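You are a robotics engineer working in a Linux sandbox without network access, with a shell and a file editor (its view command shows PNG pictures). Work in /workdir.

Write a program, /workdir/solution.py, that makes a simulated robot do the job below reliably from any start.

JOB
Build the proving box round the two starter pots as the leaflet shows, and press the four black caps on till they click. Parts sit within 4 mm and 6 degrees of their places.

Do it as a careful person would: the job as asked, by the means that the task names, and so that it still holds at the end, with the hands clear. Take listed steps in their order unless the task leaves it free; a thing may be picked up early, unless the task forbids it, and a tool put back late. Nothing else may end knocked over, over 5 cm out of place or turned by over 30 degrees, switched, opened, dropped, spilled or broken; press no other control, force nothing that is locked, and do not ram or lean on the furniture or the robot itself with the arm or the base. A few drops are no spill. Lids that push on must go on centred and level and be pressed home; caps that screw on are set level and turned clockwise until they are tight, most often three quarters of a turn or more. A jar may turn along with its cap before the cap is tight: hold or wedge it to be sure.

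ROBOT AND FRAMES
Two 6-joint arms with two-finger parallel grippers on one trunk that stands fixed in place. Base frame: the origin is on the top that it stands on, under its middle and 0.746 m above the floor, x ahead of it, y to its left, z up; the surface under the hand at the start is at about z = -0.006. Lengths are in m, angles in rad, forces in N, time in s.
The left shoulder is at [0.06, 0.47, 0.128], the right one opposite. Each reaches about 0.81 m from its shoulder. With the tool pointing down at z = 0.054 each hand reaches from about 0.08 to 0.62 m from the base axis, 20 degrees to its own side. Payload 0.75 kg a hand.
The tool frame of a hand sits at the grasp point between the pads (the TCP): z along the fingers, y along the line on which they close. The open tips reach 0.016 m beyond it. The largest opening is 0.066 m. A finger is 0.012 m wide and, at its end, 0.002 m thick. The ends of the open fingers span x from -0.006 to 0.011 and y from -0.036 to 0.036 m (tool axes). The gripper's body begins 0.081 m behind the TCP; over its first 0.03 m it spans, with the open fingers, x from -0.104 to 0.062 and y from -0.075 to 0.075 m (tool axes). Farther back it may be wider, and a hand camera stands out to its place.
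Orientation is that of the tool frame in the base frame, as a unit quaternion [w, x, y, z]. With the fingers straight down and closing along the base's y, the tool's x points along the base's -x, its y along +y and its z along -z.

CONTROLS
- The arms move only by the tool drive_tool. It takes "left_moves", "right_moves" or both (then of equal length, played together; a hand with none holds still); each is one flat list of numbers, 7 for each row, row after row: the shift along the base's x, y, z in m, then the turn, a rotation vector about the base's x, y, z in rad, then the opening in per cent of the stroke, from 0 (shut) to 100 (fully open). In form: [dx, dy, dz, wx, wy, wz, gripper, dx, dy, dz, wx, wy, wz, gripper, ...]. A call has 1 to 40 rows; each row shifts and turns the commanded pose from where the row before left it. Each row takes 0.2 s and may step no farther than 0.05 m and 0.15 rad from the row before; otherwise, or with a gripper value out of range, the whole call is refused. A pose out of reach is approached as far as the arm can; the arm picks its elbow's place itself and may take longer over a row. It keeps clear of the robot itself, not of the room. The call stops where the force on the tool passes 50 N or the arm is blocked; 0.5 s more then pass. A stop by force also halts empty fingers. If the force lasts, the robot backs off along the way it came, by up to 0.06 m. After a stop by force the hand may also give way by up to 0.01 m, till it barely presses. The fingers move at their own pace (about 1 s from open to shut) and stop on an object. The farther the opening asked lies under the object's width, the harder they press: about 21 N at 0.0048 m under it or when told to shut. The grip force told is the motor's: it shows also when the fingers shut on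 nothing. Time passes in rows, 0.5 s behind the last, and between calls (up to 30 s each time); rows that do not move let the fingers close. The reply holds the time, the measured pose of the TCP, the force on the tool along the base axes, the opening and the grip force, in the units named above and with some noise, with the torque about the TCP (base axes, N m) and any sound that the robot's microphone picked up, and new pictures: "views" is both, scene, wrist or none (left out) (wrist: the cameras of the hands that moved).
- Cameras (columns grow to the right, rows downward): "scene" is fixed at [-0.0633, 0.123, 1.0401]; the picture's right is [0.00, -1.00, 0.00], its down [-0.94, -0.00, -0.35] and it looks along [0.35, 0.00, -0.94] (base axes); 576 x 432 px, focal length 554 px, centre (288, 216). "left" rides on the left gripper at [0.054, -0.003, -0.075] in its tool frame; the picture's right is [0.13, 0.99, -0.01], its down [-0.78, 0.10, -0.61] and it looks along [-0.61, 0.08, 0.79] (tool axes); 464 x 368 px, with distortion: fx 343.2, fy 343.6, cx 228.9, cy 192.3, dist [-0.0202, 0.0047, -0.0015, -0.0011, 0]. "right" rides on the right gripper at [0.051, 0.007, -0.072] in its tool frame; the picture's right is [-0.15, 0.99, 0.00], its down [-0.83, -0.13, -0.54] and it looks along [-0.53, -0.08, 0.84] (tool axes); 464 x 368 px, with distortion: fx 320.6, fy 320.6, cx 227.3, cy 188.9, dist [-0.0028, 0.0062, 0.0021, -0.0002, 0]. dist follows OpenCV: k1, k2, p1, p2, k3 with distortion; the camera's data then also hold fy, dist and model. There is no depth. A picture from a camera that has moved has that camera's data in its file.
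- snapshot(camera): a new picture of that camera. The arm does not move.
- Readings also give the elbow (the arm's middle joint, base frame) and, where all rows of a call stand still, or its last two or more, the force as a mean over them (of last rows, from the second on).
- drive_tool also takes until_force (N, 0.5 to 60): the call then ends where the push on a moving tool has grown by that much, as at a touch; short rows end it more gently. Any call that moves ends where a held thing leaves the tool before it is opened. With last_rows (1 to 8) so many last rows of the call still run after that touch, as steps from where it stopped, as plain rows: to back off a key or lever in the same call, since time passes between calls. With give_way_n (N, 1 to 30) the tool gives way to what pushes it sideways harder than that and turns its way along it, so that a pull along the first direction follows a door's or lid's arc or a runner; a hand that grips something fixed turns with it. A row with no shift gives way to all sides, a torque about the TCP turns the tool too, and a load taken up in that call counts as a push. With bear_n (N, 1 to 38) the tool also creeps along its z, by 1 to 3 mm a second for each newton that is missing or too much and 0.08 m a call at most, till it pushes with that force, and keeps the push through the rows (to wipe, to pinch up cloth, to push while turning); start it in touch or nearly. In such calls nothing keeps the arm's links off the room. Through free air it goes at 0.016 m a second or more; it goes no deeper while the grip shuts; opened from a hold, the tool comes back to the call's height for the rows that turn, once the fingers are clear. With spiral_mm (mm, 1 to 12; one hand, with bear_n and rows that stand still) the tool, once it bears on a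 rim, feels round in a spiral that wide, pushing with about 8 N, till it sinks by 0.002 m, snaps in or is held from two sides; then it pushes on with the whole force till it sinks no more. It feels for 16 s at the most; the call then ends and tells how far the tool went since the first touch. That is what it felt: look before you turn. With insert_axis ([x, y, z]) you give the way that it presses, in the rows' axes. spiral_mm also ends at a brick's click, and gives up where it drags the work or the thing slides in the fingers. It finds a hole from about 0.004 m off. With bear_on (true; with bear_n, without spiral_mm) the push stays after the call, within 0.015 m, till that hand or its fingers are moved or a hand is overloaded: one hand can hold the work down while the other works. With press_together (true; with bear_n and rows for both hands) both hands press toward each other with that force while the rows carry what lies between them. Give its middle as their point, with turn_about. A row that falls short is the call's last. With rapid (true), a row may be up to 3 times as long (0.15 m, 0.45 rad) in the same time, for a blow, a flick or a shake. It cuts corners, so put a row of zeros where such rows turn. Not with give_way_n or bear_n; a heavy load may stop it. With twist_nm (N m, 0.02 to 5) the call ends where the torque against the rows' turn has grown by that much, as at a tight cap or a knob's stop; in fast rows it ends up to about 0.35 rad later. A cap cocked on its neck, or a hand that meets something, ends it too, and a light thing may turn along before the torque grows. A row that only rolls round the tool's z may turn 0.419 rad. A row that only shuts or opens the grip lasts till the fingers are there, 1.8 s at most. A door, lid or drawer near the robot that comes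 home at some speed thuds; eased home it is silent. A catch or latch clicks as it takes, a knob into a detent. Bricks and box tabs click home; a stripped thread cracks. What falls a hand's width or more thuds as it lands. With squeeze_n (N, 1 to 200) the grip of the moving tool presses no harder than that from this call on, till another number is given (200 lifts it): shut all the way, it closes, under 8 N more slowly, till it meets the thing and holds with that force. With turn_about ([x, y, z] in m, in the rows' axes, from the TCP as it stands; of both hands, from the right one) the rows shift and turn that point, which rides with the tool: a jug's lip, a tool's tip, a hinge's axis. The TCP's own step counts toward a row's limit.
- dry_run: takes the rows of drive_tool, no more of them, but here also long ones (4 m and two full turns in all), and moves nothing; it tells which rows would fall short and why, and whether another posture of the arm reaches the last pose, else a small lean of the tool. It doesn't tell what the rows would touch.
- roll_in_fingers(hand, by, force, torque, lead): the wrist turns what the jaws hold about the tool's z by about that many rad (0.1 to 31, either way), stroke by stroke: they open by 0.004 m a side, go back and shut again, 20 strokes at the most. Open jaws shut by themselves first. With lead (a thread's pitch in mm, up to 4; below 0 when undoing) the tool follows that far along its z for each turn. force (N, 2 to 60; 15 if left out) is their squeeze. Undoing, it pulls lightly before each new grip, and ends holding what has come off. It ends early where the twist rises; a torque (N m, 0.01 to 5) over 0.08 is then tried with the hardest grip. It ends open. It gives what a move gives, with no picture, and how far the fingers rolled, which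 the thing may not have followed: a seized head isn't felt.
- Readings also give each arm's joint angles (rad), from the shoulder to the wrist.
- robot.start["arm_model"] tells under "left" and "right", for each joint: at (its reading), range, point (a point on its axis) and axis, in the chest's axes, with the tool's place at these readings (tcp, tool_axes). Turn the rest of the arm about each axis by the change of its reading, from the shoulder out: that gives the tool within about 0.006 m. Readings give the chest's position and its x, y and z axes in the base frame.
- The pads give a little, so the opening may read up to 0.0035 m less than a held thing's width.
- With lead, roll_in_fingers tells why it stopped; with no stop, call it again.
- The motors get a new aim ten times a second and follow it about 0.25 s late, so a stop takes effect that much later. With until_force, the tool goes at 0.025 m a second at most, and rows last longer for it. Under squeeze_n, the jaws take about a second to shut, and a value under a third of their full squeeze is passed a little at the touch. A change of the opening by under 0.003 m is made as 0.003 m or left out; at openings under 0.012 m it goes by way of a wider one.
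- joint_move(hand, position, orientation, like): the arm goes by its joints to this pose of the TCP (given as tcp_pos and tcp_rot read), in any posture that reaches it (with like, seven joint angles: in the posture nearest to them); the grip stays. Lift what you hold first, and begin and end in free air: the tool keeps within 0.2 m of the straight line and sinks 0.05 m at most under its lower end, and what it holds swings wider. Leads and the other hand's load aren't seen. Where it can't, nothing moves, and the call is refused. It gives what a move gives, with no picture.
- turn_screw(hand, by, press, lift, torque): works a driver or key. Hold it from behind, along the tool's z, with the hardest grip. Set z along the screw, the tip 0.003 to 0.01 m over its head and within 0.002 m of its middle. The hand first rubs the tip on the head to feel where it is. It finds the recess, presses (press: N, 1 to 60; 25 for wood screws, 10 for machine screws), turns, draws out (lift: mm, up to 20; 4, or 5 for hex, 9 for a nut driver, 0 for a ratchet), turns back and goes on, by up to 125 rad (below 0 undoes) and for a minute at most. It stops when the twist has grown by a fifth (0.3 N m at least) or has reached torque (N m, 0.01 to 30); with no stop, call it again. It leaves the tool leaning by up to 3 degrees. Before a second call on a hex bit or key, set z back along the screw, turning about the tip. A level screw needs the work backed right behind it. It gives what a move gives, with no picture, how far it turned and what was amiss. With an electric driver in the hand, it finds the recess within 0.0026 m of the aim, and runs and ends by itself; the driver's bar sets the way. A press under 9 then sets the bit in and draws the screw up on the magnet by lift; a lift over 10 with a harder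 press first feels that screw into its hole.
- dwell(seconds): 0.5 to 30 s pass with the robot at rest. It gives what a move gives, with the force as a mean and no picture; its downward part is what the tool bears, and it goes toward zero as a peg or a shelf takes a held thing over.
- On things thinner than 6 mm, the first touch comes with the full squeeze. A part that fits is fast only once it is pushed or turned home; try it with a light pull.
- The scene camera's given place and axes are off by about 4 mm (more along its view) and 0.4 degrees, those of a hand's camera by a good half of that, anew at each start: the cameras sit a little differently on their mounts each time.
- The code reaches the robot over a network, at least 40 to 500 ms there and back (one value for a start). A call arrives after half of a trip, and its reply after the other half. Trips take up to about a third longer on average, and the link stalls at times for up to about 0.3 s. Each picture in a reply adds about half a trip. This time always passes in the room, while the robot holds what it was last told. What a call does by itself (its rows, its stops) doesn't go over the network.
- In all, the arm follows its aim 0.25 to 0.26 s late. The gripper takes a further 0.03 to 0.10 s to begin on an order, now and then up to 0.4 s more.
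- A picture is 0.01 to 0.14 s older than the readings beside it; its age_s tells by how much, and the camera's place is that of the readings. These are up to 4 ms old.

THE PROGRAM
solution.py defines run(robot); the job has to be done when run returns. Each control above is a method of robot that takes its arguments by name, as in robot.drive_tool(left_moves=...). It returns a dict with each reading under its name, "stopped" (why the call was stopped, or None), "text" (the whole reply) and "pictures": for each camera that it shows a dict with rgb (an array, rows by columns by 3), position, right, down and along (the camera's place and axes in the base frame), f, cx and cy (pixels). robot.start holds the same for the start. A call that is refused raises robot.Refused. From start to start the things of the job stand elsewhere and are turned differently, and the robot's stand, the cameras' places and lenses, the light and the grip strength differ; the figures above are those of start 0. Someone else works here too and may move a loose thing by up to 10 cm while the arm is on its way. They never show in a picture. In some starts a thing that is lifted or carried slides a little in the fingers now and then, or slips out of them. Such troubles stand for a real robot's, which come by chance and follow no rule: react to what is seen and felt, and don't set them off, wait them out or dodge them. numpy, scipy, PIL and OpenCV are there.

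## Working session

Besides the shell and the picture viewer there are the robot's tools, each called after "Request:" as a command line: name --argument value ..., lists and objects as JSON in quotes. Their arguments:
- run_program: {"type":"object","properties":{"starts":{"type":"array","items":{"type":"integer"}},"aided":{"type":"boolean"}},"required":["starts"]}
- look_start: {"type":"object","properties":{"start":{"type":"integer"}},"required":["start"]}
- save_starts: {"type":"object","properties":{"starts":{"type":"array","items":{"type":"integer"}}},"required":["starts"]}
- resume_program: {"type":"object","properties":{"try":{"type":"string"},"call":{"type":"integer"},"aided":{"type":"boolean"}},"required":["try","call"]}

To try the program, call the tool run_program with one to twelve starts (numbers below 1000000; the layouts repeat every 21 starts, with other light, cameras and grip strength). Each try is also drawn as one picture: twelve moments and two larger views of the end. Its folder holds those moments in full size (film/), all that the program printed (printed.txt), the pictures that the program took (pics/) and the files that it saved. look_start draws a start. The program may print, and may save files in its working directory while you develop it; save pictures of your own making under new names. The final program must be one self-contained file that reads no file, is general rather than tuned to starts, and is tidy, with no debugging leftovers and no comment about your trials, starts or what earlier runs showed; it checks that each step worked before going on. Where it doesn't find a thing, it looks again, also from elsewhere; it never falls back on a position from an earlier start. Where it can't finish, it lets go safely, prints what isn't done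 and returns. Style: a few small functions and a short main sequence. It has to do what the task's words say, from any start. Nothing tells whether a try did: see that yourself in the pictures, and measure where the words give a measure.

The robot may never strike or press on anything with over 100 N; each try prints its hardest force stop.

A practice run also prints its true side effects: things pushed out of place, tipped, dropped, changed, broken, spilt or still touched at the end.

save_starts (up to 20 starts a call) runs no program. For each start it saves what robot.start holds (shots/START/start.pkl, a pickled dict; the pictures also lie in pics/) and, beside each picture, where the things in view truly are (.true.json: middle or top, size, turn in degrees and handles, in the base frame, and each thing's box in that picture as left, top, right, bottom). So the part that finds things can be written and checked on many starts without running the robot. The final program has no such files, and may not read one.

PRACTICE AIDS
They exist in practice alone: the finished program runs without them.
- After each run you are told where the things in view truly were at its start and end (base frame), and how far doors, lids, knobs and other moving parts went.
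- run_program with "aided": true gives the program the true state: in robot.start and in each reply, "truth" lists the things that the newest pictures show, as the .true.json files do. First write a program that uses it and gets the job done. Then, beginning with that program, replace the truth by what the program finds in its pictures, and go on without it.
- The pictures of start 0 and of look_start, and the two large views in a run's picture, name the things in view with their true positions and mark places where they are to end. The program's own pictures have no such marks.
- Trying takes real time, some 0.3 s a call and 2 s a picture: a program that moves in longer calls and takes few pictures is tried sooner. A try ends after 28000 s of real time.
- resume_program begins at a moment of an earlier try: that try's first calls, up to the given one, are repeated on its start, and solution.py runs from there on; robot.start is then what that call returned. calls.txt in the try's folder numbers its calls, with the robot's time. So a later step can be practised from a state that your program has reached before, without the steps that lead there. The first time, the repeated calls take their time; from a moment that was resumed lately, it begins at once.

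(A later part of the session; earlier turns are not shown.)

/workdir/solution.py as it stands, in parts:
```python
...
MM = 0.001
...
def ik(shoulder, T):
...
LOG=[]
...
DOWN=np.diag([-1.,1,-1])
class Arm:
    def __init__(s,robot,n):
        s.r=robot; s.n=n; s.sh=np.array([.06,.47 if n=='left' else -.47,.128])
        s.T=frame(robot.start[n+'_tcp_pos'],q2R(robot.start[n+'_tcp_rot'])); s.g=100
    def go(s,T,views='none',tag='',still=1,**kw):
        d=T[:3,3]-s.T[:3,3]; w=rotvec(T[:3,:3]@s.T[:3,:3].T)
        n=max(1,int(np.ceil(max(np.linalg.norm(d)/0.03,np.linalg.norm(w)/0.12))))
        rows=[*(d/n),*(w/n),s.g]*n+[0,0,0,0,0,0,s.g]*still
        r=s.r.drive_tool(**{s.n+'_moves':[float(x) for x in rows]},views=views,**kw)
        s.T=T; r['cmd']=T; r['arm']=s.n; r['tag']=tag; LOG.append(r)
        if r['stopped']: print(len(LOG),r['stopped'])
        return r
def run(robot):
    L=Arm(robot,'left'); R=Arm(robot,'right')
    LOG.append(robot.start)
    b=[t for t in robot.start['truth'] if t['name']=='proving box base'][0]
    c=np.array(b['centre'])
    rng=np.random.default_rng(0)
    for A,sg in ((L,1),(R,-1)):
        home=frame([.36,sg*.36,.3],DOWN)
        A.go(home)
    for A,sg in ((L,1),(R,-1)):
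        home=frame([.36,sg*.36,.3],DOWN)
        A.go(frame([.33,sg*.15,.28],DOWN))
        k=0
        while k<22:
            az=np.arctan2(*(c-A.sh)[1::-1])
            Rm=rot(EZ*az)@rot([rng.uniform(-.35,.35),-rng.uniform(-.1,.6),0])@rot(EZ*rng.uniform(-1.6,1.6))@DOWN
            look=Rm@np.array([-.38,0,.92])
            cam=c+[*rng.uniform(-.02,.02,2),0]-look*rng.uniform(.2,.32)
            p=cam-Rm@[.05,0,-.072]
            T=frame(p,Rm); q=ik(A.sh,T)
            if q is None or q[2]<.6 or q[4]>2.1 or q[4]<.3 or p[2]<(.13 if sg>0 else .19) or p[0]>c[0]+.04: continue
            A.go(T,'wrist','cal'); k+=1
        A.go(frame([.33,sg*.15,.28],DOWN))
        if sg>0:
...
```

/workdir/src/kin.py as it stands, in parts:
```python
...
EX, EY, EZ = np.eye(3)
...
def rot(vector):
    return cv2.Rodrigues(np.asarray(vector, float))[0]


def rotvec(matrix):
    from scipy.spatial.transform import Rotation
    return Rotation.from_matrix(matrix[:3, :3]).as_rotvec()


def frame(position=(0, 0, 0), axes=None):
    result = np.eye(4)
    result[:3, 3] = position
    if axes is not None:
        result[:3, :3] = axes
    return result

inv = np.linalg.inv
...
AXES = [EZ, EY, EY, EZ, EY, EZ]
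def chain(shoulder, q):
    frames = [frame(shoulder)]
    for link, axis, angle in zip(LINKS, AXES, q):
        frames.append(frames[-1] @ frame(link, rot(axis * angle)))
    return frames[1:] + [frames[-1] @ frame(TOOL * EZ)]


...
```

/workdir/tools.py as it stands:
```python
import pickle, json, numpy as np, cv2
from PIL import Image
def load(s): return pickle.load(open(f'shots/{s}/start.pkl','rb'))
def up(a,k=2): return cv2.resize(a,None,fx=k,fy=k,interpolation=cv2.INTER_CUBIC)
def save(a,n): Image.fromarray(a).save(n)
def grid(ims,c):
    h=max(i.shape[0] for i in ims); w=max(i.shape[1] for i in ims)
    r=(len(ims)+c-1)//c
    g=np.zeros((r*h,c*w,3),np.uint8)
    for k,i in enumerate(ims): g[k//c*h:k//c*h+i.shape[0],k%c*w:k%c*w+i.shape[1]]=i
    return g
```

View /workdir/pics/a.png

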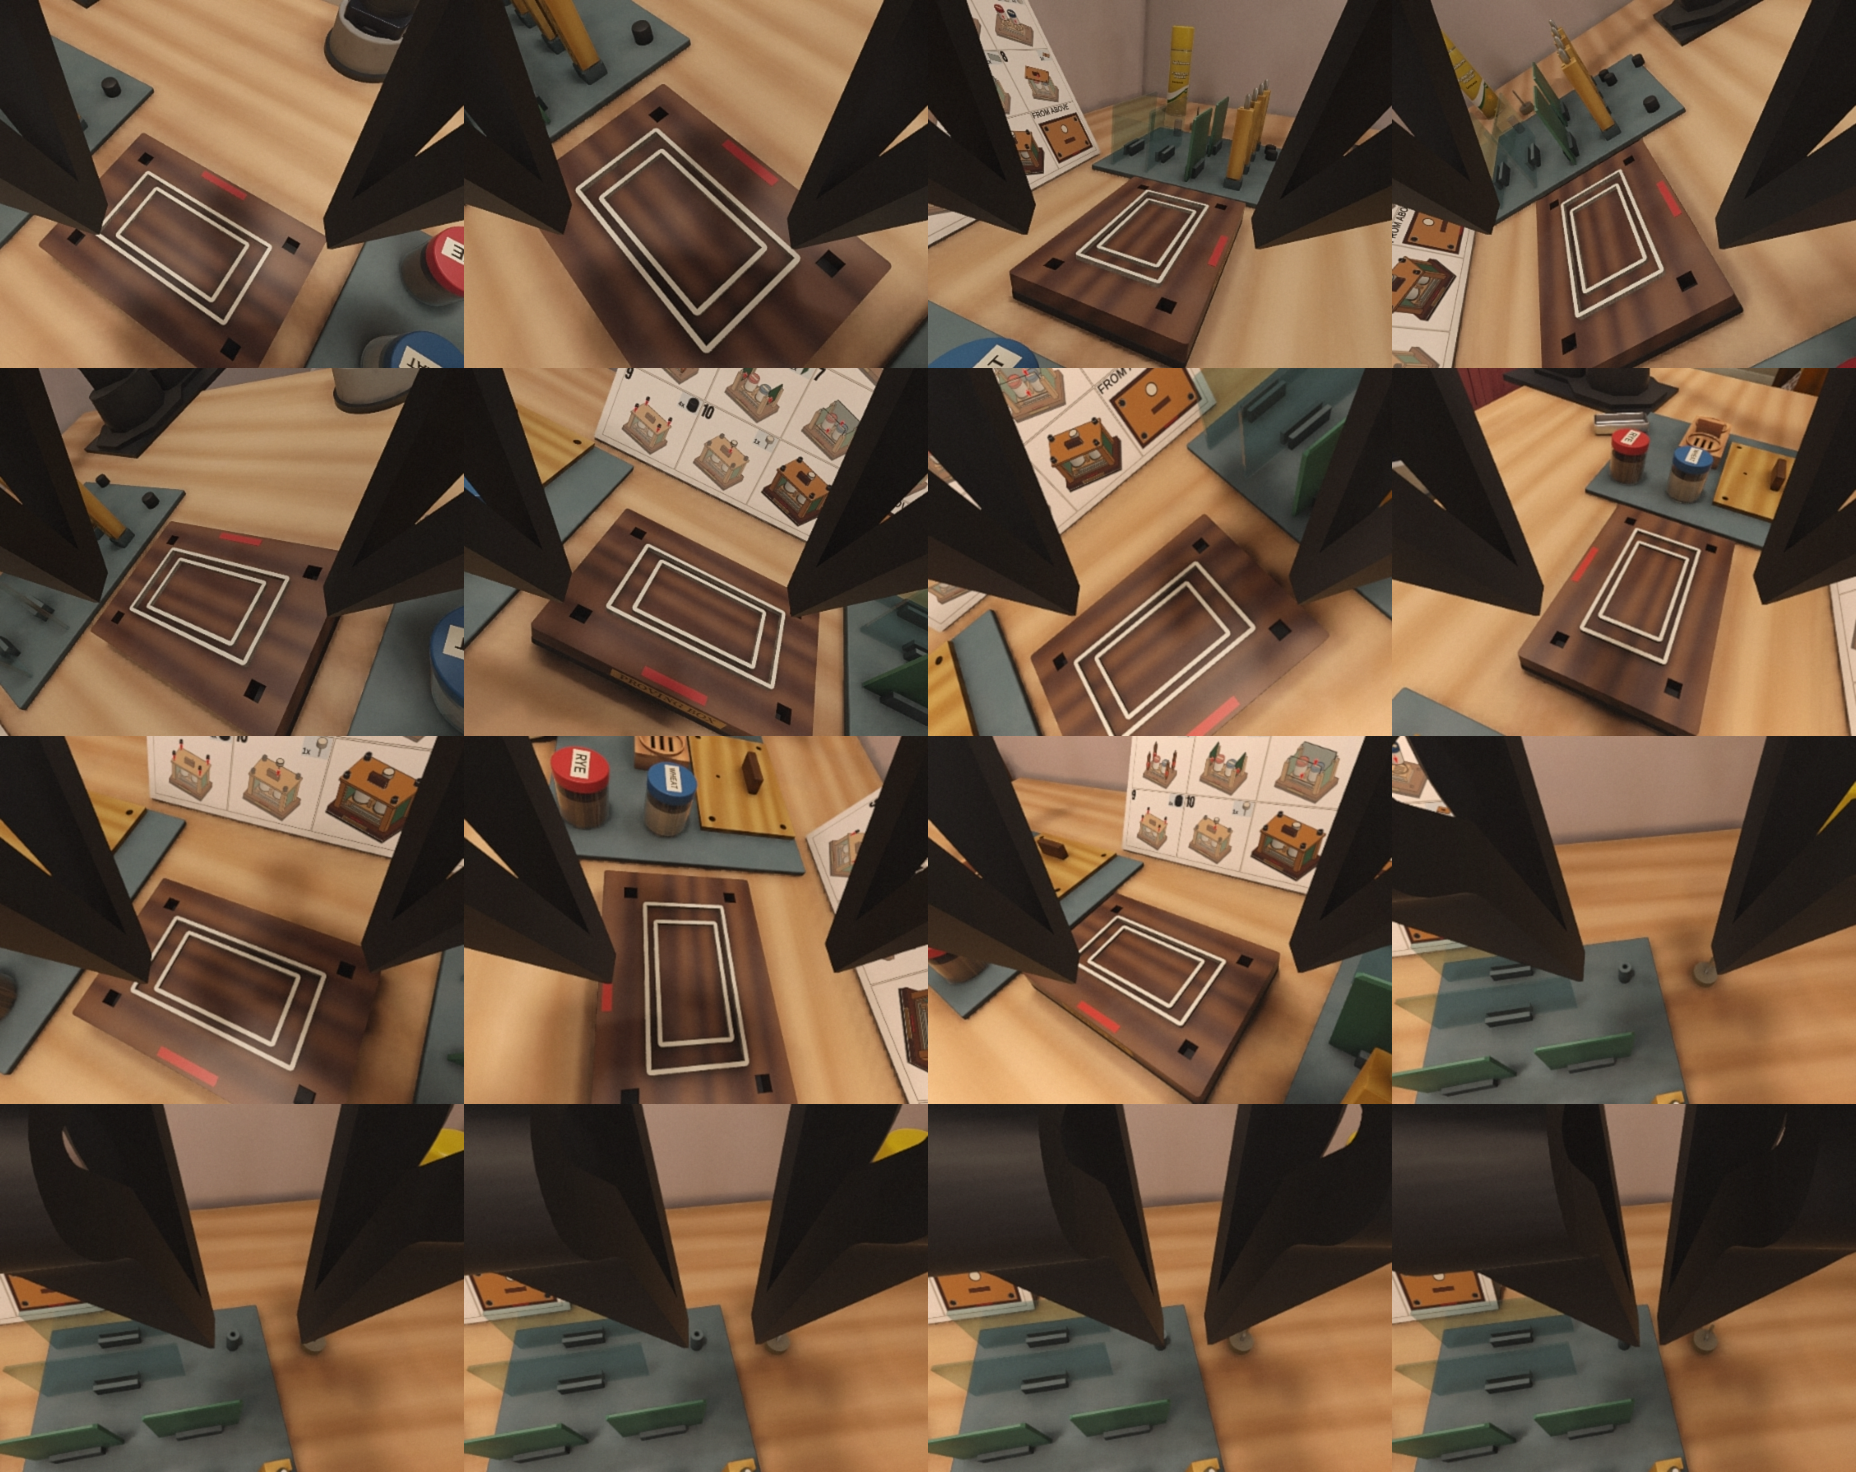

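```bash
cd /workdir
cat > t5.py <<'E'
# PnP on the base by edges (offline)
from tools import *
from src.kin import *
from scipy.optimize import least_squares
from scipy.ndimage import map_coordinates
import sys
np.set_printoptions(precision=2,suppress=True,linewidth=160)
def prep(p):
    K=np.array([[p['f'],0,p['cx']],[0,p.get('fy',p['f']),p['cy']],[0,0,1]])
    im=p['rgb']
    if 'dist' in p:
        mx,my=cv2.initUndistortRectifyMap(K,np.array(p['dist']),None,K,im.shape[1::-1],cv2.CV_32FC1)
        im=cv2.remap(im,mx,my,cv2.INTER_CUBIC,borderMode=cv2.BORDER_REPLICATE)
    u,_,v=np.linalg.svd(np.c_[p['right'],p['down'],p['along']])
    return im,K,frame(p['position'],u@v)
def proj(K,T,X):
    Y=(X-T[:3,3])@T[:3,:3]; return Y[:,:2]/Y[:,2:]*[K[0,0],K[1,1]]+K[:2,2]
def rect(cx,cy,a,b,z,n):
    P=[];N=[]
    for t in np.linspace(-.75,.75,n):
        P+=[[cx+a,cy+t*b,z],[cx-a,cy+t*b,z],[cx+t*a,cy+b,z],[cx+t*a,cy-b,z]]; N+=[EX,-EX,EY,-EY]
    return np.array(P),np.array(N)
D0=np.array([53,29,71,38,1.5,35,31,85,50,6,110,75.])
def model(D):
    a,b,c,d,w,zr,zt,hx,hy,h,L,W=D
    it=[(0,0,a+w,b+w,zr,8,-1),(0,0,a-w,b-w,zr,8,1),(0,0,c+w,d+w,zr,8,-1),(0,0,c-w,d-w,zr,8,1),(0,0,L,W,zt,8,0)]+[(i*hx,j*hy,h,h,zt,3,1) for i in(-1,1) for j in(-1,1)]
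    P=[];N=[];S=[]
    for t in it:
        p,n=rect(*t[:6]); P.append(p);N.append(n);S+=[t[6]]*len(p)
    return np.vstack(P)*1e-3,np.vstack(N),np.array(S)
def samp(g,uv): return map_coordinates(g,[uv[...,1],uv[...,0]],order=1,mode='nearest')
def assoc(g,K,T,P,N,S,R):
    uv=proj(K,T,P); t=proj(K,T,P+1e-4*np.cross(EZ,N))-uv; n=np.c_[-t[:,1],t[:,0]]; n/=np.linalg.norm(n,axis=1)[:,None]
    n*=np.sign(((proj(K,T,P+1e-4*N)-uv)*n).sum(1))[:,None]
    ts=np.arange(-R-.5,R+.51,.25); tt=np.c_[-n[:,1],n[:,0]]
    pr=sum(samp(g,uv[:,None]+ts[None,:,None]*n[:,None]+k*tt[:,None]) for k in(-1,0,1))/3
    d=pr[:,4:]-pr[:,:-4]; ts=ts[2:-2]; d=np.where(S[:,None]==0,abs(d),d*S[:,None])
    k=d.argmax(1); m=d.max(1); w=np.clip(d-.5*m[:,None],0,None)*(abs(ts-ts[k][:,None])<2); pos=(w*ts).sum(1)/(w.sum(1)+1e-9)
    ok=(m>6)&(abs(pos)<R-1)&(uv>4).all(1)&(uv<[460,364]).all(1)
    ok&=~((S==0)&(((T[:3,3]-P)*N).sum(1)>0))
    return ok,uv+pos[:,None]*n,n
if __name__=='__main__':
 for st in (18,19):
  L=pickle.load(open(f'runs/003_start{st}/log.pkl','rb'))
  b=L[0]['truth'][0]; s=b['size'][0]/.22
  B=frame([*b['centre'][:2],b['foot_top_z'][0]],rot(EZ*np.radians(b['yaw'])))
  V=[]
  for r in L[1:]:
    if r['tag']!='cal': continue
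    im,K,T0=prep(r['pictures'][r['arm']]); T=inv(B)@T0
    g=im.astype(np.float32).mean(2); top=cv2.morphologyEx(im[...,2],cv2.MORPH_TOPHAT,np.ones((9,9))).astype(np.float32); top=cv2.GaussianBlur(top,(0,0),2)
    top=top-cv2.GaussianBlur(top,(0,0),8)
    C=np.vstack([rect(0,0,53,29,35,10)[0],rect(0,0,71,38,35,10)[0]])*1e-3*s
    uv=proj(K,T,C); c=uv.mean(0); best=(-1e9,)
    sh=np.mgrid[-50:51:2,-50:51:2].reshape(2,-1).T
    for a in np.radians(np.arange(-6,7,2)):
      for z in (.9,.93,.96,1,1.04,1.08,1.12):
        u=(uv-c)@rot(EZ*a)[:2,:2]*z+c; U=np.clip(u[None]+sh[:,None]+.5,0,[463,367]).astype(int); sc=top[U[...,1],U[...,0]].mean(1)
        if sc.max()>best[0]: best=(sc.max(),u+sh[sc.argmax()])
    pose=lambda T,x: T@frame(x[:3]*.2,rot(x[3:]))
    T=pose(T,least_squares(lambda x:np.r_[(proj(K,pose(T,x),C)-best[1]).ravel(),x*50],np.zeros(6)).x)
    V.append(dict(r=r,g=g,K=K,T=T,T0=T0,im=im))
  D=D0.copy()
  for R in (6,4,3,3):
    P,N,S=model(D)
    for v in V: v['a']=assoc(v['g'],v['K'],v['T'],P*s,N,S,R)
    def res(x):
        P=model(D+x[:12]*100)[0]*s
        return np.concatenate([((proj(v['K'],pose(v['T'],x[12+6*i:18+6*i]),P)-v['a'][1])*v['a'][2]).sum(1)[v['a'][0]] for i,v in enumerate(V)]+[(D+x[:12]*100-D0)[[5,7]]*100])
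    x=np.zeros(12+6*len(V)); r0=res(x); Jm=np.array([(res(x+1e-6*e)-r0)/1e-6 for e in np.eye(len(x))]).T
    for it in range(10):
        r0=res(x); w=1/(1+(r0/(R/8))**2); w[-2:]=1; x-=np.linalg.solve((Jm.T*w)@Jm+1e-3*np.eye(len(x)),(Jm.T*w)@r0)
    D=D+x[:12]*100
    for i,v in enumerate(V): v['T']=pose(v['T'],x[12+6*i:18+6*i])
    print(st,D,np.median(abs(r0)),len(r0))
  P=model(D)[0]*s
  out=[]
  for v in V:
    e=((proj(v['K'],v['T'],P)-v['a'][1])*v['a'][2]).sum(1)[v['a'][0]]
    ok=v['a'][0].copy(); ok[ok]=abs(e)<1
    out.append(dict(r={k:x for k,x in v['r'].items() if k!='pictures'},T=v['T'],T0=v['T0'],K=v['K'],P=P[ok],uv=v['a'][1][ok],n=v['a'][2][ok],B=B))
  print([len(o['P']) for o in out])
  pickle.dump(out,open(f'pnp{st}.pkl','wb'))
E
time python3 t5.py
```

```text
18 [ 52.45  28.51  70.54  37.55   1.75  35.    30.45  85.    50.06   6.16 109.97  75.06] 0.1543933831150894 8185
18 [ 52.44  28.5   70.53  37.54   1.75  35.    30.46  85.    50.05   6.16 109.95  75.04] 0.1491704451536206 8239
18 [ 52.44  28.5   70.52  37.54   1.75  35.    30.45  85.    50.04   6.16 109.94  75.03] 0.14621905873322577 8216
18 [ 52.44  28.5   70.52  37.54   1.75  35.    30.45  85.    50.04   6.16 109.94  75.03] 0.1458539560400672 8217
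[201, 181, 180, 177, 175, 178, 183, 196, 183, 195, 181, 200, 199, 173, 173, 198, 186, 184, 181, 174, 191, 195, 197, 185, 177, 195, 187, 183, 195, 175, 185, 180, 183, 184, 190, 198, 191, 189, 187, 187, 176, 171, 192, 192]
19 [ 52.47  28.52  70.53  37.54   1.81  35.    30.45  85.    50.06   6.09 109.9   75.02] 0.15367596792526245 8115
19 [ 52.46  28.51  70.52  37.54   1.81  35.    30.45  85.    50.05   6.09 109.88  74.99] 0.14810317166419362 8248
19 [ 52.46  28.5   70.51  37.54   1.81  35.    30.45  85.    50.05   6.09 109.87  74.98] 0.14547381762762684 8247
19 [ 52.46  28.5   70.51  37.54   1.81  35.    30.45  85.    50.05   6.09 109.87  74.98] 0.14512247330696365 8246
[191, 185, 182, 173, 186, 172, 187, 186, 183, 197, 192, 200, 184, 175, 185, 192, 195, 183, 195, 173, 192, 182, 182, 186, 190, 194, 190, 199, 194, 193, 199, 186, 192, 180, 176, 181, 184, 179, 193, 189, 187, 192, 182, 185]
real	0m14.709s
user	0m15.647s
sys	0m1.331s
```

```bash
cd /workdir; cat > t6.py <<'E'
from t5 import *
from scipy.spatial.transform import Rotation as Rot
def q2R(q): return Rot.from_quat([q[1],q[2],q[3],q[0]]).as_matrix()
def getq(r,n):
    sh=np.array([.06,.47 if n=='left' else -.47,.128])
    q=np.array(r[n+'_joint angles'])[[0,1,3,4,5,6]]
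    if n=='left': q*=[-1,1,1,-1,1,-1]
    p=np.array(r[n+'_tcp_pos']); R=q2R(r[n+'_tcp_rot'])
    def f(x):
        T=chain(sh,x)[-1]; return np.r_[(x-q)/.0005,(T[:3,3]-p)/.0001,rotvec(T[:3,:3]@R.T)/.001]
    return sh,least_squares(f,q).x
def tau(sh,q):
    F=chain(sh,q)
    M=[(1,F[1]@[.02,0,.22,1],.8),(2,F[2]@[0,0,.105,1],.32),(3,F[3]@[0,0,-.05,1],.41),(4,F[4]@[0,0,.047,1],.115),(5,F[5]@[-.01,0,.1,1],.75)]
    return np.array([sum(np.cross(p[:3]-F[j][:3,3],-9.81*m*EZ)@(F[j][:3,:3]@AXES[j]) for k,p,m in M if k>=j) for j in range(6)])
if __name__=='__main__':
 for st in (18,19):
  O=pickle.load(open(f'pnp{st}.pkl','rb'))
  for n in ('left','right'):
    V=[o for o in O if o['r']['arm']==n]; pq=None
    for v in V:
        sh,v['q']=getq(v['r'],n); v['tau']=tau(sh,v['q']); v['dir']=np.sign(v['q']-pq) if pq is not None else np.zeros(6); pq=v['q']
        v['M']=inv(chain(sh,v['q'])[-1])@v['T0']
    V=V[1:]
    for name,feat in (('off',lambda v:[np.ones(6)]),('off+tau',lambda v:[np.ones(6),v['tau']]),('+sign',lambda v:[np.ones(6),v['tau'],np.tanh(v['tau']/.05)]),('+dir',lambda v:[np.ones(6),v['tau'],v['dir']]),('all',lambda v:[np.ones(6),v['tau'],np.tanh(v['tau']/.05),v['dir']])):
        k=len(feat(V[0]))
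        def err(x):
            o=[]
            for v in V:
                T=inv(v['B']@frame(x[:3],rot(EZ*x[3])))@chain(sh,v['q']+(x[10:].reshape(k,6)*feat(v)).sum(0))[-1]@v['M']@frame(x[4:7],rot(x[7:10]))
                E=T@inv(v['T']); c=np.array([0,0,.03,1])
                o.append(np.r_[(E@c-c)[:3]*1000,rotvec(E)*1000])
            return np.array(o)
        x=least_squares(lambda x:np.r_[(err(x)/[.5,.5,.5,2,2,2]).ravel(),x[:4]/[.001,.001,.001,.006],x[4:10]/[.003,.003,.003,.005,.005,.005],x[10:]/.05],np.zeros(10+6*k)).x
        print(st,n,name,err(x).std(0))
        if name in('all',): print(x[:10]*1000); print(x[10:].reshape(k,6)*1000)
E
time python3 t6.py
```

```text
18 left off [0.31 0.35 0.43 1.02 1.86 1.13]
18 left off+tau [0.29 0.34 0.43 1.03 1.81 1.03]
18 left +sign [0.28 0.34 0.43 1.04 1.77 1.05]
18 left +dir [0.29 0.33 0.42 1.12 1.63 0.9 ]
18 left all [0.28 0.33 0.42 1.12 1.6  0.92]
[-1.36 -0.24 -0.57 -6.8  -0.63  1.62 -1.34  0.56 -4.47 -2.73]
[[-8.43  1.39 -5.42 35.8   8.05  6.64]
 [ 0.    0.31  2.53  1.82  0.73 -5.9 ]
 [ 0.    1.39 -5.42 -0.51 -0.41 -0.65]
 [-0.02 -0.79 -0.73 -0.   -0.68 -0.41]]
18 right off [0.33 0.45 0.31 1.78 1.28 0.85]
18 right off+tau [0.35 0.46 0.24 1.56 1.1  0.89]
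18 right +sign [0.36 0.46 0.24 1.55 1.09 0.89]
18 right +dir [0.33 0.38 0.23 1.32 1.09 0.59]
18 right all [0.33 0.38 0.23 1.32 1.09 0.57]
[ 1.82 -1.49 -1.27 -1.86 -1.63 -1.17 -1.27  1.83  0.94  1.56]
[[ 19.24   5.16 -23.05 -62.41  19.04  37.22]
 [ -0.     0.08   8.67   0.86  -4.78  -0.24]
 [  0.     5.16 -23.05  -0.06   0.22   0.92]
 [ -0.17   0.25   0.68  -1.11   0.39  -0.76]]
19 left off [0.21 0.1  0.14 0.81 0.98 0.76]
19 left off+tau [0.19 0.1  0.15 0.8  0.98 0.73]
19 left +sign [0.2  0.12 0.15 0.74 0.9  0.7 ]
19 left +dir [0.2  0.1  0.15 0.79 0.96 0.75]
19 left all [0.2  0.12 0.15 0.71 0.89 0.72]
[-1.32 -0.9   0.2  -2.94  1.44  0.22 -2.62 -3.74 -0.44 -0.07]
[[-8.58  3.35 -6.82 35.33 16.25 15.74]
 [-0.   -0.15  1.02 -2.82 -0.13 -2.08]
 [-0.    3.35 -6.82  0.32  0.81 -0.42]
 [-0.05  0.6   0.89 -0.22  0.63  0.03]]
19 right off [0.12 0.14 0.21 0.92 0.91 0.59]
19 right off+tau [0.11 0.14 0.2  0.89 0.95 0.53]
19 right +sign [0.11 0.14 0.2  0.89 0.93 0.54]
19 right +dir [0.1  0.14 0.2  0.85 0.94 0.52]
19 right all [0.09 0.15 0.19 0.85 0.92 0.52]
[-0.62  0.23 -0.27 -0.26 -2.2   1.87 -1.06 -1.22  3.34  2.73]
[[ -0.92  -2.45  -0.12   9.43 -12.89 -11.93]
 [ -0.     0.2    0.71   0.44  -1.24   2.07]
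 [  0.    -2.45  -0.12   0.32  -0.61   1.49]
 [ -0.09  -0.21  -0.46   0.01  -0.51  -0.22]]
real	0m7.340s
user	0m7.493s
sys	0m0.028s
```

```bash
cd /workdir
python3 - <<'E'
s=open('solution.py').read()
s=s[:s.index('def run(robot)')].replace("q2R(robot.start[n+'_tcp_rot']))","DOWN)")
s+='''def run(robot):
    A=Arm(robot,'left')
    LOG.append(robot.start)
    A.go(frame([.33,.1,.2],DOWN))
    q=ik(A.sh,A.T)
    for j in (0,1,2,3,4):
        for st in [.05]+[.001]*20+[0,0]+[-.002]*22+[0]:
            q[j]+=st
            A.go(chain(A.sh,q)[-1],tag=f'step{j}',still=0)
    for k in range(20):
        q+=.001*np.array([1,1,-1,1,1,1])
        T=chain(A.sh,q)[-1]
        A.go(chain(A.sh,q-.04*np.array([1,1,-1,1,1,1]))[-1],still=0)
        A.go(T,tag='rep',still=0)
    pickle.dump(LOG,open('log.pkl','wb'))
'''
open('solution.py','w').write(s)
E
```

```text
(no output)
```

Request:
run_program --starts '[18,19]' --aided true

```text
start 18: the program ran to its end; ended at 245 s after 271 calls; force stops 0; side effects: none; picture: runs/004_start18/film.png
truly, at the start (base frame, m): proving box base middle [0.343, -0.005, 0.008], turned -84.0 degrees; water dish middle [0.15, 0.317, 0.006], turned -148.0 degrees; pot shelf middle [0.301, 0.34, 0.025], turned -84.0 degrees; rye starter pot middle [0.229, 0.18, 0.031], turned -84.0 degrees; wheat starter pot middle [0.316, 0.188, 0.031], turned -84.0 degrees; corner post middle [0.32, -0.196, 0.065], turned -84.0 degrees; corner post middle [0.326, -0.261, 0.065], turned 6.0 degrees; corner post middle [0.333, -0.326, 0.065], turned -84.0 degrees; corner post middle [0.339, -0.391, 0.065], turned -174.0 degrees; window pane middle [0.447, -0.235, 0.048], turned -84.0 degrees; end panel middle [0.382, -0.208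, 0.048], turned -84.0 degrees; window pane middle [0.505, -0.229, 0.048], turned -84.0 degrees; end panel middle [0.394, -0.327, 0.048], turned -84.0 degrees; proving box lid middle [0.412, 0.288, 0.017], turned 96.0 degrees; dial thermometer middle [0.492, -0.474, 0.018], turned 125.0 degrees; post cap middle [0.256, -0.202, 0.009], turned -84.0 degrees
truly, at the end (base frame, m): proving box base middle [0.343, -0.005, 0.008], turned -84.0 degrees; water dish middle [0.15, 0.317, 0.006], turned -148.0 degrees; pot shelf middle [0.301, 0.34, 0.025], turned -84.0 degrees; rye starter pot middle [0.229, 0.18, 0.031], turned -84.0 degrees; wheat starter pot middle [0.316, 0.188, 0.031], turned -84.0 degrees; corner post middle [0.32, -0.196, 0.065], turned -84.0 degrees; corner post middle [0.326, -0.261, 0.065], turned 6.0 degrees; corner post middle [0.333, -0.326, 0.065], turned -84.0 degrees; corner post middle [0.339, -0.391, 0.065], turned -174.0 degrees; window pane middle [0.447, -0.235, 0.048], turned -84.0 degrees; end panel middle [0.382, -0.208, 0.048], turned -84.0 degrees; window pane middle [0.505, -0.229, 0.048], turned -84.0 degrees; end panel middle [0.394, -0.327, 0.048], turned -84.0 degrees; proving box lid middle [0.412, 0.288, 0.017], turned 96.0 degrees; dial thermometer middle [0.492, -0.474, 0.018], turned 125.0 degrees; post cap middle [0.256, -0.202, 0.009], turned -84.0 degrees

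start 19: the program ran to its end; ended at 304 s after 271 calls; force stops 0; side effects: none; picture: runs/004_start19/film.png
truly, at the start (base frame, m): proving box base middle [0.341, 0.024, 0.013], turned -98.0 degrees; water dish middle [0.279, 0.394, 0.015], turned 90.0 degrees; pot shelf middle [0.379, 0.368, 0.031], turned -98.0 degrees; rye starter pot middle [0.264, 0.236, 0.036], turned -98.0 degrees; wheat starter pot middle [0.358, 0.222, 0.036], turned -98.0 degrees; corner post middle [0.272, -0.156, 0.069], turned -98.0 degrees; corner post middle [0.263, -0.22, 0.069], turned -8.0 degrees; corner post middle [0.254, -0.284, 0.069], turned -98.0 degrees; corner post middle [0.266, -0.341, 0.069], turned 180.0 degrees; window pane middle [0.386, -0.224, 0.052], turned -98.0 degrees; end panel middle [0.329, -0.183, 0.052], turned -98.0 degrees; window pane middle [0.442, -0.233, 0.052], turned -98.0 degrees; end panel middle [0.312, -0.3, 0.052], turned -98.0 degrees; proving box lid middle [0.481, 0.288, 0.023], turned -97.0 degrees; dial thermometer middle [0.432, -0.357, 0.022], turned -123.0 degrees; post cap middle [0.209, -0.147, 0.014], turned -98.0 degrees
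truly, at the end (base frame, m): proving box base middle [0.341, 0.024, 0.013], turned -98.0 degrees; water dish middle [0.279, 0.394, 0.015], turned 90.0 degrees; pot shelf middle [0.379, 0.368, 0.031], turned -98.0 degrees; rye starter pot middle [0.264, 0.236, 0.036], turned -98.0 degrees; wheat starter pot middle [0.358, 0.222, 0.036], turned -98.0 degrees; corner post middle [0.272, -0.156, 0.069], turned -98.0 degrees; corner post middle [0.263, -0.22, 0.069], turned -8.0 degrees; corner post middle [0.254, -0.284, 0.069], turned -98.0 degrees; corner post middle [0.266, -0.341, 0.069], turned 180.0 degrees; window pane middle [0.386, -0.224, 0.052], turned -98.0 degrees; end panel middle [0.329, -0.183, 0.052], turned -98.0 degrees; window pane middle [0.442, -0.233, 0.052], turned -98.0 degrees; end panel middle [0.312, -0.3, 0.052], turned -98.0 degrees; proving box lid middle [0.481, 0.288, 0.023], turned -97.0 degrees; dial thermometer middle [0.432, -0.357, 0.022], turned -123.0 degrees; post cap middle [0.209, -0.147, 0.014], turned -98.0 degrees
```

```bash
cd /workdir; python3 -c "import matplotlib" ; cat > t7.py <<'E'
from t6 import *
np.set_printoptions(precision=1,suppress=True,linewidth=260)
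for st in (18,19):
  L=pickle.load(open(f'runs/004_start{st}/log.pkl','rb'))[1:]
  for j in range(5):
    V=[r for r in L if r['tag']==f'step{j}']
    Q=np.array([getq(r,'left')[1] for r in V]); C=np.array([ik(np.array([.06,.47,.128]),r['cmd']) for r in V])
    print(st,j,' '.join('%.1f'%x for x in 1000*(Q-C)[:,j]),'| others',1000*np.ptp(Q,axis=0))
  V=[r for r in L if r['tag']=='rep']
  Q=np.array([getq(r,'left')[1] for r in V]); C=np.array([ik(np.array([.06,.47,.128]),r['cmd']) for r in V])
  print(1000*(Q-C).T)
E
python3 t7.py
```

```text
18 0 0.1 -0.6 -1.5 -2.0 -0.2 -0.8 -1.7 -0.2 -0.8 -1.8 -2.8 -3.4 -3.3 -3.9 -1.5 0.8 -0.2 -0.8 -1.8 -1.8 0.8 0.8 0.8 2.8 4.8 6.8 8.8 10.9 12.5 13.5 14.0 10.8 9.5 12.0 11.6 9.6 11.2 10.4 12.6 10.1 11.8 11.5 13.1 13.4 10.1 9.9 | others [35.   9.6 17.   6.5 13.2  5.6]
18 1 13.3 13.1 12.1 13.2 15.3 14.3 13.5 13.4 12.5 11.8 13.3 12.5 11.2 10.3 9.3 8.6 7.6 15.4 14.3 13.9 12.9 12.9 12.9 14.9 17.1 19.4 21.4 23.6 25.5 27.6 29.6 31.5 33.6 31.0 32.4 34.5 37.1 38.9 32.7 34.6 36.5 38.3 39.7 33.9 35.6 35.6 | others [ 2.4 22.1  8.1  3.4 11.8  2.4]
18 2 -14.6 -11.2 -9.5 -10.9 -11.9 -12.5 -13.5 -14.5 -10.3 -11.3 -12.1 -13.0 -14.2 -11.0 -12.1 -13.2 -14.2 -12.6 -12.6 -13.6 -13.0 -13.0 -13.0 -11.2 -9.2 -7.3 -5.3 -2.8 -1.5 0.5 -5.8 -3.7 -3.7 -3.5 -1.5 -3.1 -6.3 -6.5 -4.6 -2.0 -7.2 -4.9 -6.5 -4.5 -5.5 -5.5 | others [ 0.9  2.4 36.7  5.1 14.5  2.4]
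18 3 -2.7 0.2 -0.8 -1.8 -2.8 -3.8 -4.8 -5.8 -1.7 -2.7 -3.7 -4.7 -5.7 -1.7 -2.7 -3.6 0.0 -1.0 -2.0 -3.0 -3.9 -3.9 -3.9 -1.9 0.1 2.1 4.0 4.9 6.9 6.8 7.2 0.2 2.0 4.0 6.0 8.0 9.9 2.0 4.0 2.5 4.4 6.4 8.4 1.8 3.8 3.8 | others [ 0.6  0.4  6.1 36.2 12.   0.5]
18 4 15.5 15.0 14.0 11.5 18.4 17.4 16.5 15.5 14.5 13.5 17.7 16.7 15.7 14.7 13.7 19.9 19.3 18.3 17.3 16.3 15.3 15.3 15.3 17.3 19.3 21.3 25.2 17.3 19.3 21.3 23.5 17.1 17.5 19.5 21.5 23.5 16.9 17.1 19.1 22.8 24.8 19.6 21.5 23.5 25.5 25.5 | others [ 0.4  1.9  4.2  3.7 35.8  0.5]
[[ 4.9  7.   6.   5.1  4.1  5.9  7.   6.3  6.8  7.8  5.9  7.2  5.5  5.6  7.5  8.2  7.3  8.5  5.9  7.4]
 [ 3.5 -0.2  2.4 -0.6  1.9  2.1  6.1  2.   2.8  1.6 -0.5  0.4  1.6 -1.6  0.6  0.8  0.9  4.7 -1.6 -1.6]
 [ 6.6 13.8  8.8 10.3  7.2  6.3 -1.   5.   4.   7.3  7.1  7.2  5.1  9.3  5.1  8.1  7.3  3.1 13.6 13.9]
 [ 2.9  3.1  2.5  5.2  2.6  1.2  1.9  3.5  2.3  1.3  0.1 -0.8  2.9  4.   1.5  1.9  1.2 -0.1  2.   0.6]
 [19.  13.5 15.6 13.1 16.9 18.6 24.  16.3 22.2 19.4 16.8 17.2 21.4 15.3 22.9 18.4 15.2 19.9 11.7 12.4]
 [-1.8  1.   2.5  0.7  0.1  0.1  1.2  1.8  1.1  1.3  0.5  1.6 -2.7 -0.7  3.7  4.2  3.2  7.1  3.   4.1]]
19 0 -3.3 -4.0 -5.0 -6.0 -7.4 -6.1 -5.7 -6.7 -7.7 -8.7 -7.3 -5.6 -6.6 -5.1 -4.3 -5.3 -6.4 -5.3 -6.3 -5.1 -5.9 -5.9 -5.9 -3.9 -1.9 0.1 2.1 4.2 6.1 7.0 8.2 6.6 7.4 5.5 7.4 8.4 7.6 6.7 8.4 7.4 9.2 7.6 8.2 5.9 6.8 6.8 | others [31.4  8.3  9.9  0.6 10.6  9.1]
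19 1 10.5 10.5 9.5 8.5 7.6 7.1 7.5 10.5 9.9 9.0 8.7 7.7 11.0 10.3 9.3 9.5 9.0 7.8 6.6 5.6 7.8 8.4 8.4 10.4 12.3 14.3 16.3 18.4 20.2 22.3 24.3 26.3 28.6 29.0 30.8 32.4 29.0 30.9 33.3 34.8 27.3 29.4 31.4 34.0 26.9 26.9 | others [ 3.5 25.7  9.   3.7 13.2  2.4]
19 2 -0.5 -1.5 -2.5 0.4 -0.6 -0.2 -1.9 -2.9 -3.9 -4.6 -5.5 -4.6 -5.2 -6.1 -7.1 -3.6 -4.4 -5.4 -5.1 -6.2 -6.6 -6.6 -6.6 -4.6 -2.5 -0.5 3.1 1.5 2.1 4.1 3.8 5.6 4.9 3.1 5.0 4.1 2.1 3.9 2.6 -0.6 -3.7 -1.6 0.2 2.5 0.2 0.2 | others [ 1.1  1.3 38.9  1.8 10.8  2.5]
19 3 -4.6 3.7 3.8 2.8 2.1 1.1 0.1 -0.9 -1.9 4.3 3.3 2.3 1.3 0.3 -0.7 -1.8 5.9 5.0 3.9 2.9 1.9 1.9 1.9 3.9 5.9 7.9 9.9 6.2 8.2 10.2 12.2 9.2 9.8 8.0 10.0 12.0 9.1 11.0 7.3 9.3 8.2 8.0 10.0 12.2 9.2 9.1 | others [ 0.9  0.9  6.6 36.8 11.8  1.8]
19 4 14.9 14.6 12.5 11.5 9.9 7.4 6.4 13.9 12.9 11.9 11.0 8.2 7.2 6.6 10.8 9.8 11.9 10.9 9.9 8.9 7.3 14.7 14.7 16.6 18.6 15.9 17.9 18.1 20.1 15.6 17.6 19.6 14.0 14.7 16.7 18.7 13.1 15.1 17.1 19.1 12.9 13.0 15.0 17.0 20.9 20.9 | others [ 0.9  3.9  7.3  0.8 39.7  0.5]
[[  0.6   3.    4.3   3.    3.8   0.8   4.7   5.5   3.1   0.6   3.9  -0.3   2.5   5.3   2.8   1.6   2.9   2.6  -3.2   2.1]
 [ -1.7  -6.1  -2.8  -1.1  -0.8  -3.5  -8.7 -11.9 -14.1 -15.  -11.6  -0.4  -1.6  -4.2  -7.3  -6.4  -8.9  -5.9  -7.2 -10.3]
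 [  9.3  21.   18.3  10.6  10.7   9.8  21.8  30.8  36.5  32.1  24.9   6.1   9.8  11.3  19.3  20.4  24.4  23.7  23.2  26.6]
 [  4.2   6.8   4.6   5.1   4.2   6.4   4.    3.3   5.2   6.2   3.4   5.8   4.8   4.2   3.1   5.4   4.2   3.3   5.9   1.1]
 [ 13.8   3.3   2.2   9.5  12.1  16.2   8.7  -0.   -2.8   0.6   6.5  19.5  12.3  11.4   9.8   6.8   1.7   0.1   5.4   5. ]
 [ -2.6   3.4   0.1  -2.9  -2.   -2.9  -1.8   3.5   1.4   0.2  -0.8  -5.9  -1.7   6.4   2.3   2.4   0.3  -1.   -4.1   0.2]]Traceback (most recent call last):
  File "<string>", line 1, in <module>
    import matplotlib
ModuleNotFoundError: No module named 'matplotlib'
```

```bash
cd /workdir; cat > t7.py <<'E'
from t6 import *
np.set_printoptions(precision=1,suppress=True,linewidth=260)
sh=np.array([.06,.47,.128])
def jac(q):
    F=chain(sh,q); return np.array([np.r_[np.cross(F[j][:3,:3]@AXES[j],F[-1][:3,3]-F[j][:3,3]),F[j][:3,:3]@AXES[j]] for j in range(6)]).T
for st in (18,19):
  L=pickle.load(open(f'runs/004_start{st}/log.pkl','rb'))[1:]
  V=[r for r in L if r['tag'].startswith('step')]
  Q=np.array([getq(r,'left')[1] for r in V]); C=np.array([ik(sh,r['cmd']) for r in V])
  TA=np.array([jac(q).T@np.r_[r['left_ft_force'],r['left_torque']] for q,r in zip(Q,V)])
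  if st==18:
   for a,b in((0,21),(138,159)):
    for j in range(6): print(j,' '.join('%.1f'%x for x in 1000*(Q[a:b,j]-Q[a,j])))
    print()
  for j in range(5):
    s=slice(46*j,46*j+46); e=(Q-C)[s,j]; p=np.polyfit(e,TA[s,j],1); print(j,'kp',p,'res mrad',1000*np.std(TA[s,j]-np.polyval(p,e))/p[0],'tau range',TA[s,j].min(),TA[s,j].max())
  print(' '.join('%.1f'%x for x in TA[:46,0]))
E
python3 t7.py
```

```text
0 0.0 0.2 0.4 0.8 3.6 4.0 4.1 6.7 7.1 7.1 7.1 7.4 8.6 9.0 12.4 15.7 15.7 16.0 16.0 17.0 20.6
1 0.0 -0.0 0.6 0.6 0.5 1.8 1.8 1.9 1.9 1.9 1.9 2.1 2.2 2.0 2.1 2.3 2.3 7.0 7.0 7.8 7.8
2 0.0 0.0 -4.1 -4.2 -4.0 -5.6 -5.7 -5.9 -5.9 -5.9 -5.9 -5.9 -6.2 -6.0 -6.2 -6.2 -6.2 -12.1 -12.1 -13.1 -13.0
3 0.0 0.1 -2.8 -2.7 -2.8 -2.6 -2.5 -3.0 -1.7 -1.7 -1.7 -1.6 -1.9 -1.8 -1.7 -3.0 -3.0 -2.8 -2.8 -2.9 -2.9
4 0.0 0.0 2.5 2.5 2.6 2.8 2.8 2.6 2.4 2.4 2.4 2.3 2.1 2.3 2.1 0.1 0.1 11.1 11.1 11.4 11.5
5 0.0 0.0 0.1 -0.3 -0.1 -0.0 0.0 0.1 0.2 0.2 0.2 0.3 0.1 0.2 0.1 -0.1 -0.1 -0.0 -0.0 -0.2 0.1

0 0.0 0.4 0.4 0.4 0.4 0.4 0.4 0.4 0.4 0.4 0.4 0.4 0.4 -0.0 -0.0 0.1 0.1 0.1 0.1 0.1 0.2
1 0.0 -0.0 -0.0 -0.0 -0.0 -0.0 -0.0 -0.0 -0.2 -0.2 -0.2 -0.2 -0.2 -0.0 -0.0 0.0 0.1 0.1 0.1 0.1 0.1
2 0.0 0.2 0.2 0.2 0.2 0.2 0.2 0.2 0.2 0.2 0.2 0.2 0.2 -5.3 -5.3 -5.4 -5.8 -5.8 -5.8 -5.8 -5.9
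3 0.0 3.9 3.9 3.9 3.9 3.9 3.9 3.9 9.0 9.0 9.0 9.0 9.0 14.0 14.0 14.1 18.7 18.7 18.7 18.7 18.8
4 0.0 0.2 0.2 0.2 0.2 0.2 0.2 0.2 -1.7 -1.7 -1.7 -1.7 -1.7 5.8 5.8 5.7 -1.6 -1.6 -1.6 -1.6 -1.7
5 0.0 0.1 0.1 0.1 0.1 0.1 0.1 0.1 -0.3 -0.3 -0.3 -0.3 -0.3 0.1 0.1 0.1 -0.3 -0.3 -0.3 -0.3 -0.3

0 kp [41.7 -0.2] res mrad 5.736747182349097 tau range -0.6170473809822513 0.9192534715423128
1 kp [46.4 -1.1] res mrad 10.76753701131834 tau range -1.805654542483599 1.4473024442457627
2 kp [429.9   3.1] res mrad 2.2518293392717905 tau range -3.4558585601444802 2.2382276743434377
3 kp [10.3 -0.1] res mrad 10.133014833571925 tau range -0.360428341674308 0.15633843480609225
4 kp [99.1 -2.9] res mrad 5.654119373211755 tau range -2.2125480801938178 0.3203949550481626
0.0 -0.4 0.1 -0.4 -0.2 -0.4 -0.3 0.1 0.1 0.0 -0.4 -0.1 -0.5 -0.1 -0.1 -0.6 0.0 -0.6 -0.4 0.0 -0.4 -0.0 -0.2 -0.2 0.4 -0.2 -0.2 0.3 0.6 0.2 0.4 0.0 0.5 0.5 0.1 0.5 0.2 0.4 0.0 0.1 0.2 0.6 0.9 0.4 0.4 0.2
0 kp [46.5  0. ] res mrad 4.994252081872945 tau range -0.7558676725496075 0.7030405500590735
1 kp [62. -1.] res mrad 7.864361013087124 tau range -1.5890121074094057 1.7458818465294796
2 kp [272.7  -0.3] res mrad 4.329006203471999 tau range -2.8765034891457177 1.7556482096707366
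3 kp [ 6.8 -0. ] res mrad 17.391450969230636 tau range -0.30292310182720944 0.2679774641656891
4 kp [130.2  -2.8] res mrad 3.987176309006997 tau range -2.2133385615668746 0.49364715292467465
-0.0 0.0 -0.1 -0.1 -0.2 -0.4 -0.4 -0.5 -0.4 0.2 -0.0 -0.2 -0.1 -0.6 0.1 -0.2 -0.3 -0.2 -0.3 -0.3 -0.4 -0.5 -0.8 0.0 -0.4 -0.3 0.2 0.5 0.1 0.5 0.2 0.6 -0.0 0.1 0.5 0.2 0.7 0.3 0.7 0.7 0.7 0.5 0.2 0.6 0.1 0.1
```

```bash
cd /workdir; python3 - <<'E'
s=open('solution.py').read()
s=s[:s.index('def run(robot)')]
s+='''def run(robot):
    A=Arm(robot,'left')
    LOG.append(robot.start)
    A.go(frame([.43,.47,.2],DOWN))
    def mv(d,w=(0,0,0),**k): A.go(frame(A.T[:3,3]+np.array(d)*MM,rot(np.array(w)*MM)@A.T[:3,:3]),**k)
    for nm,d in (('x',EX),('y',EY),('z',-EZ)):
        mv(d*15)
        for k in range(24): mv(d*.2,tag=nm,still=0)
    for k in range(24): mv(-EZ*.2,tag='zs',still=2)
    for k in range(24): mv(-EZ*.2,tag='zf',still=0,until_force=40)
    for k in range(24): mv(-EZ*1,tag='z1',still=0)
    mv(EZ*0,EZ*30)
    for k in range(24): mv(EZ*0,EZ,tag='rz',still=0)
    for k in range(12): 
        mv(EZ*12,still=0); mv(-EZ*12,tag='ab',still=0)
    for k in range(12): 
        mv(EZ*12,still=0); mv(-EZ*12,tag='abf',still=0,until_force=40)
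    print(robot.dry_run(left_moves=[0,0,.01,0,0,0,100]))
    pickle.dump(LOG,open('log.pkl','wb'))
'''
open('solution.py','w').write(s)
E
cat > t7.py <<'E'
from t6 import *
np.set_printoptions(precision=1,suppress=True,linewidth=260)
L=pickle.load(open(f'runs/005_start18/log.pkl','rb'))[1:]
for t in ('x','y','z','zs','zf','z1','rz','ab','abf'):
  V=[r for r in L if r['tag']==t]
  Q=np.array([getq(r,'left')[1] for r in V]); P=np.array([r['left_tcp_pos'] for r in V])
  print(t)
  for j in range(6):
    if np.ptp(Q[:,j])>.001: print(' q',j,' '.join('%.0f'%x for x in 1000*(Q[:,j]-Q[0,j])))
  for j in range(3): print(' p',j,' '.join('%.1f'%x for x in 1000*(P[:,j]-P[0,j])))
E
```

```text
(no output)
```

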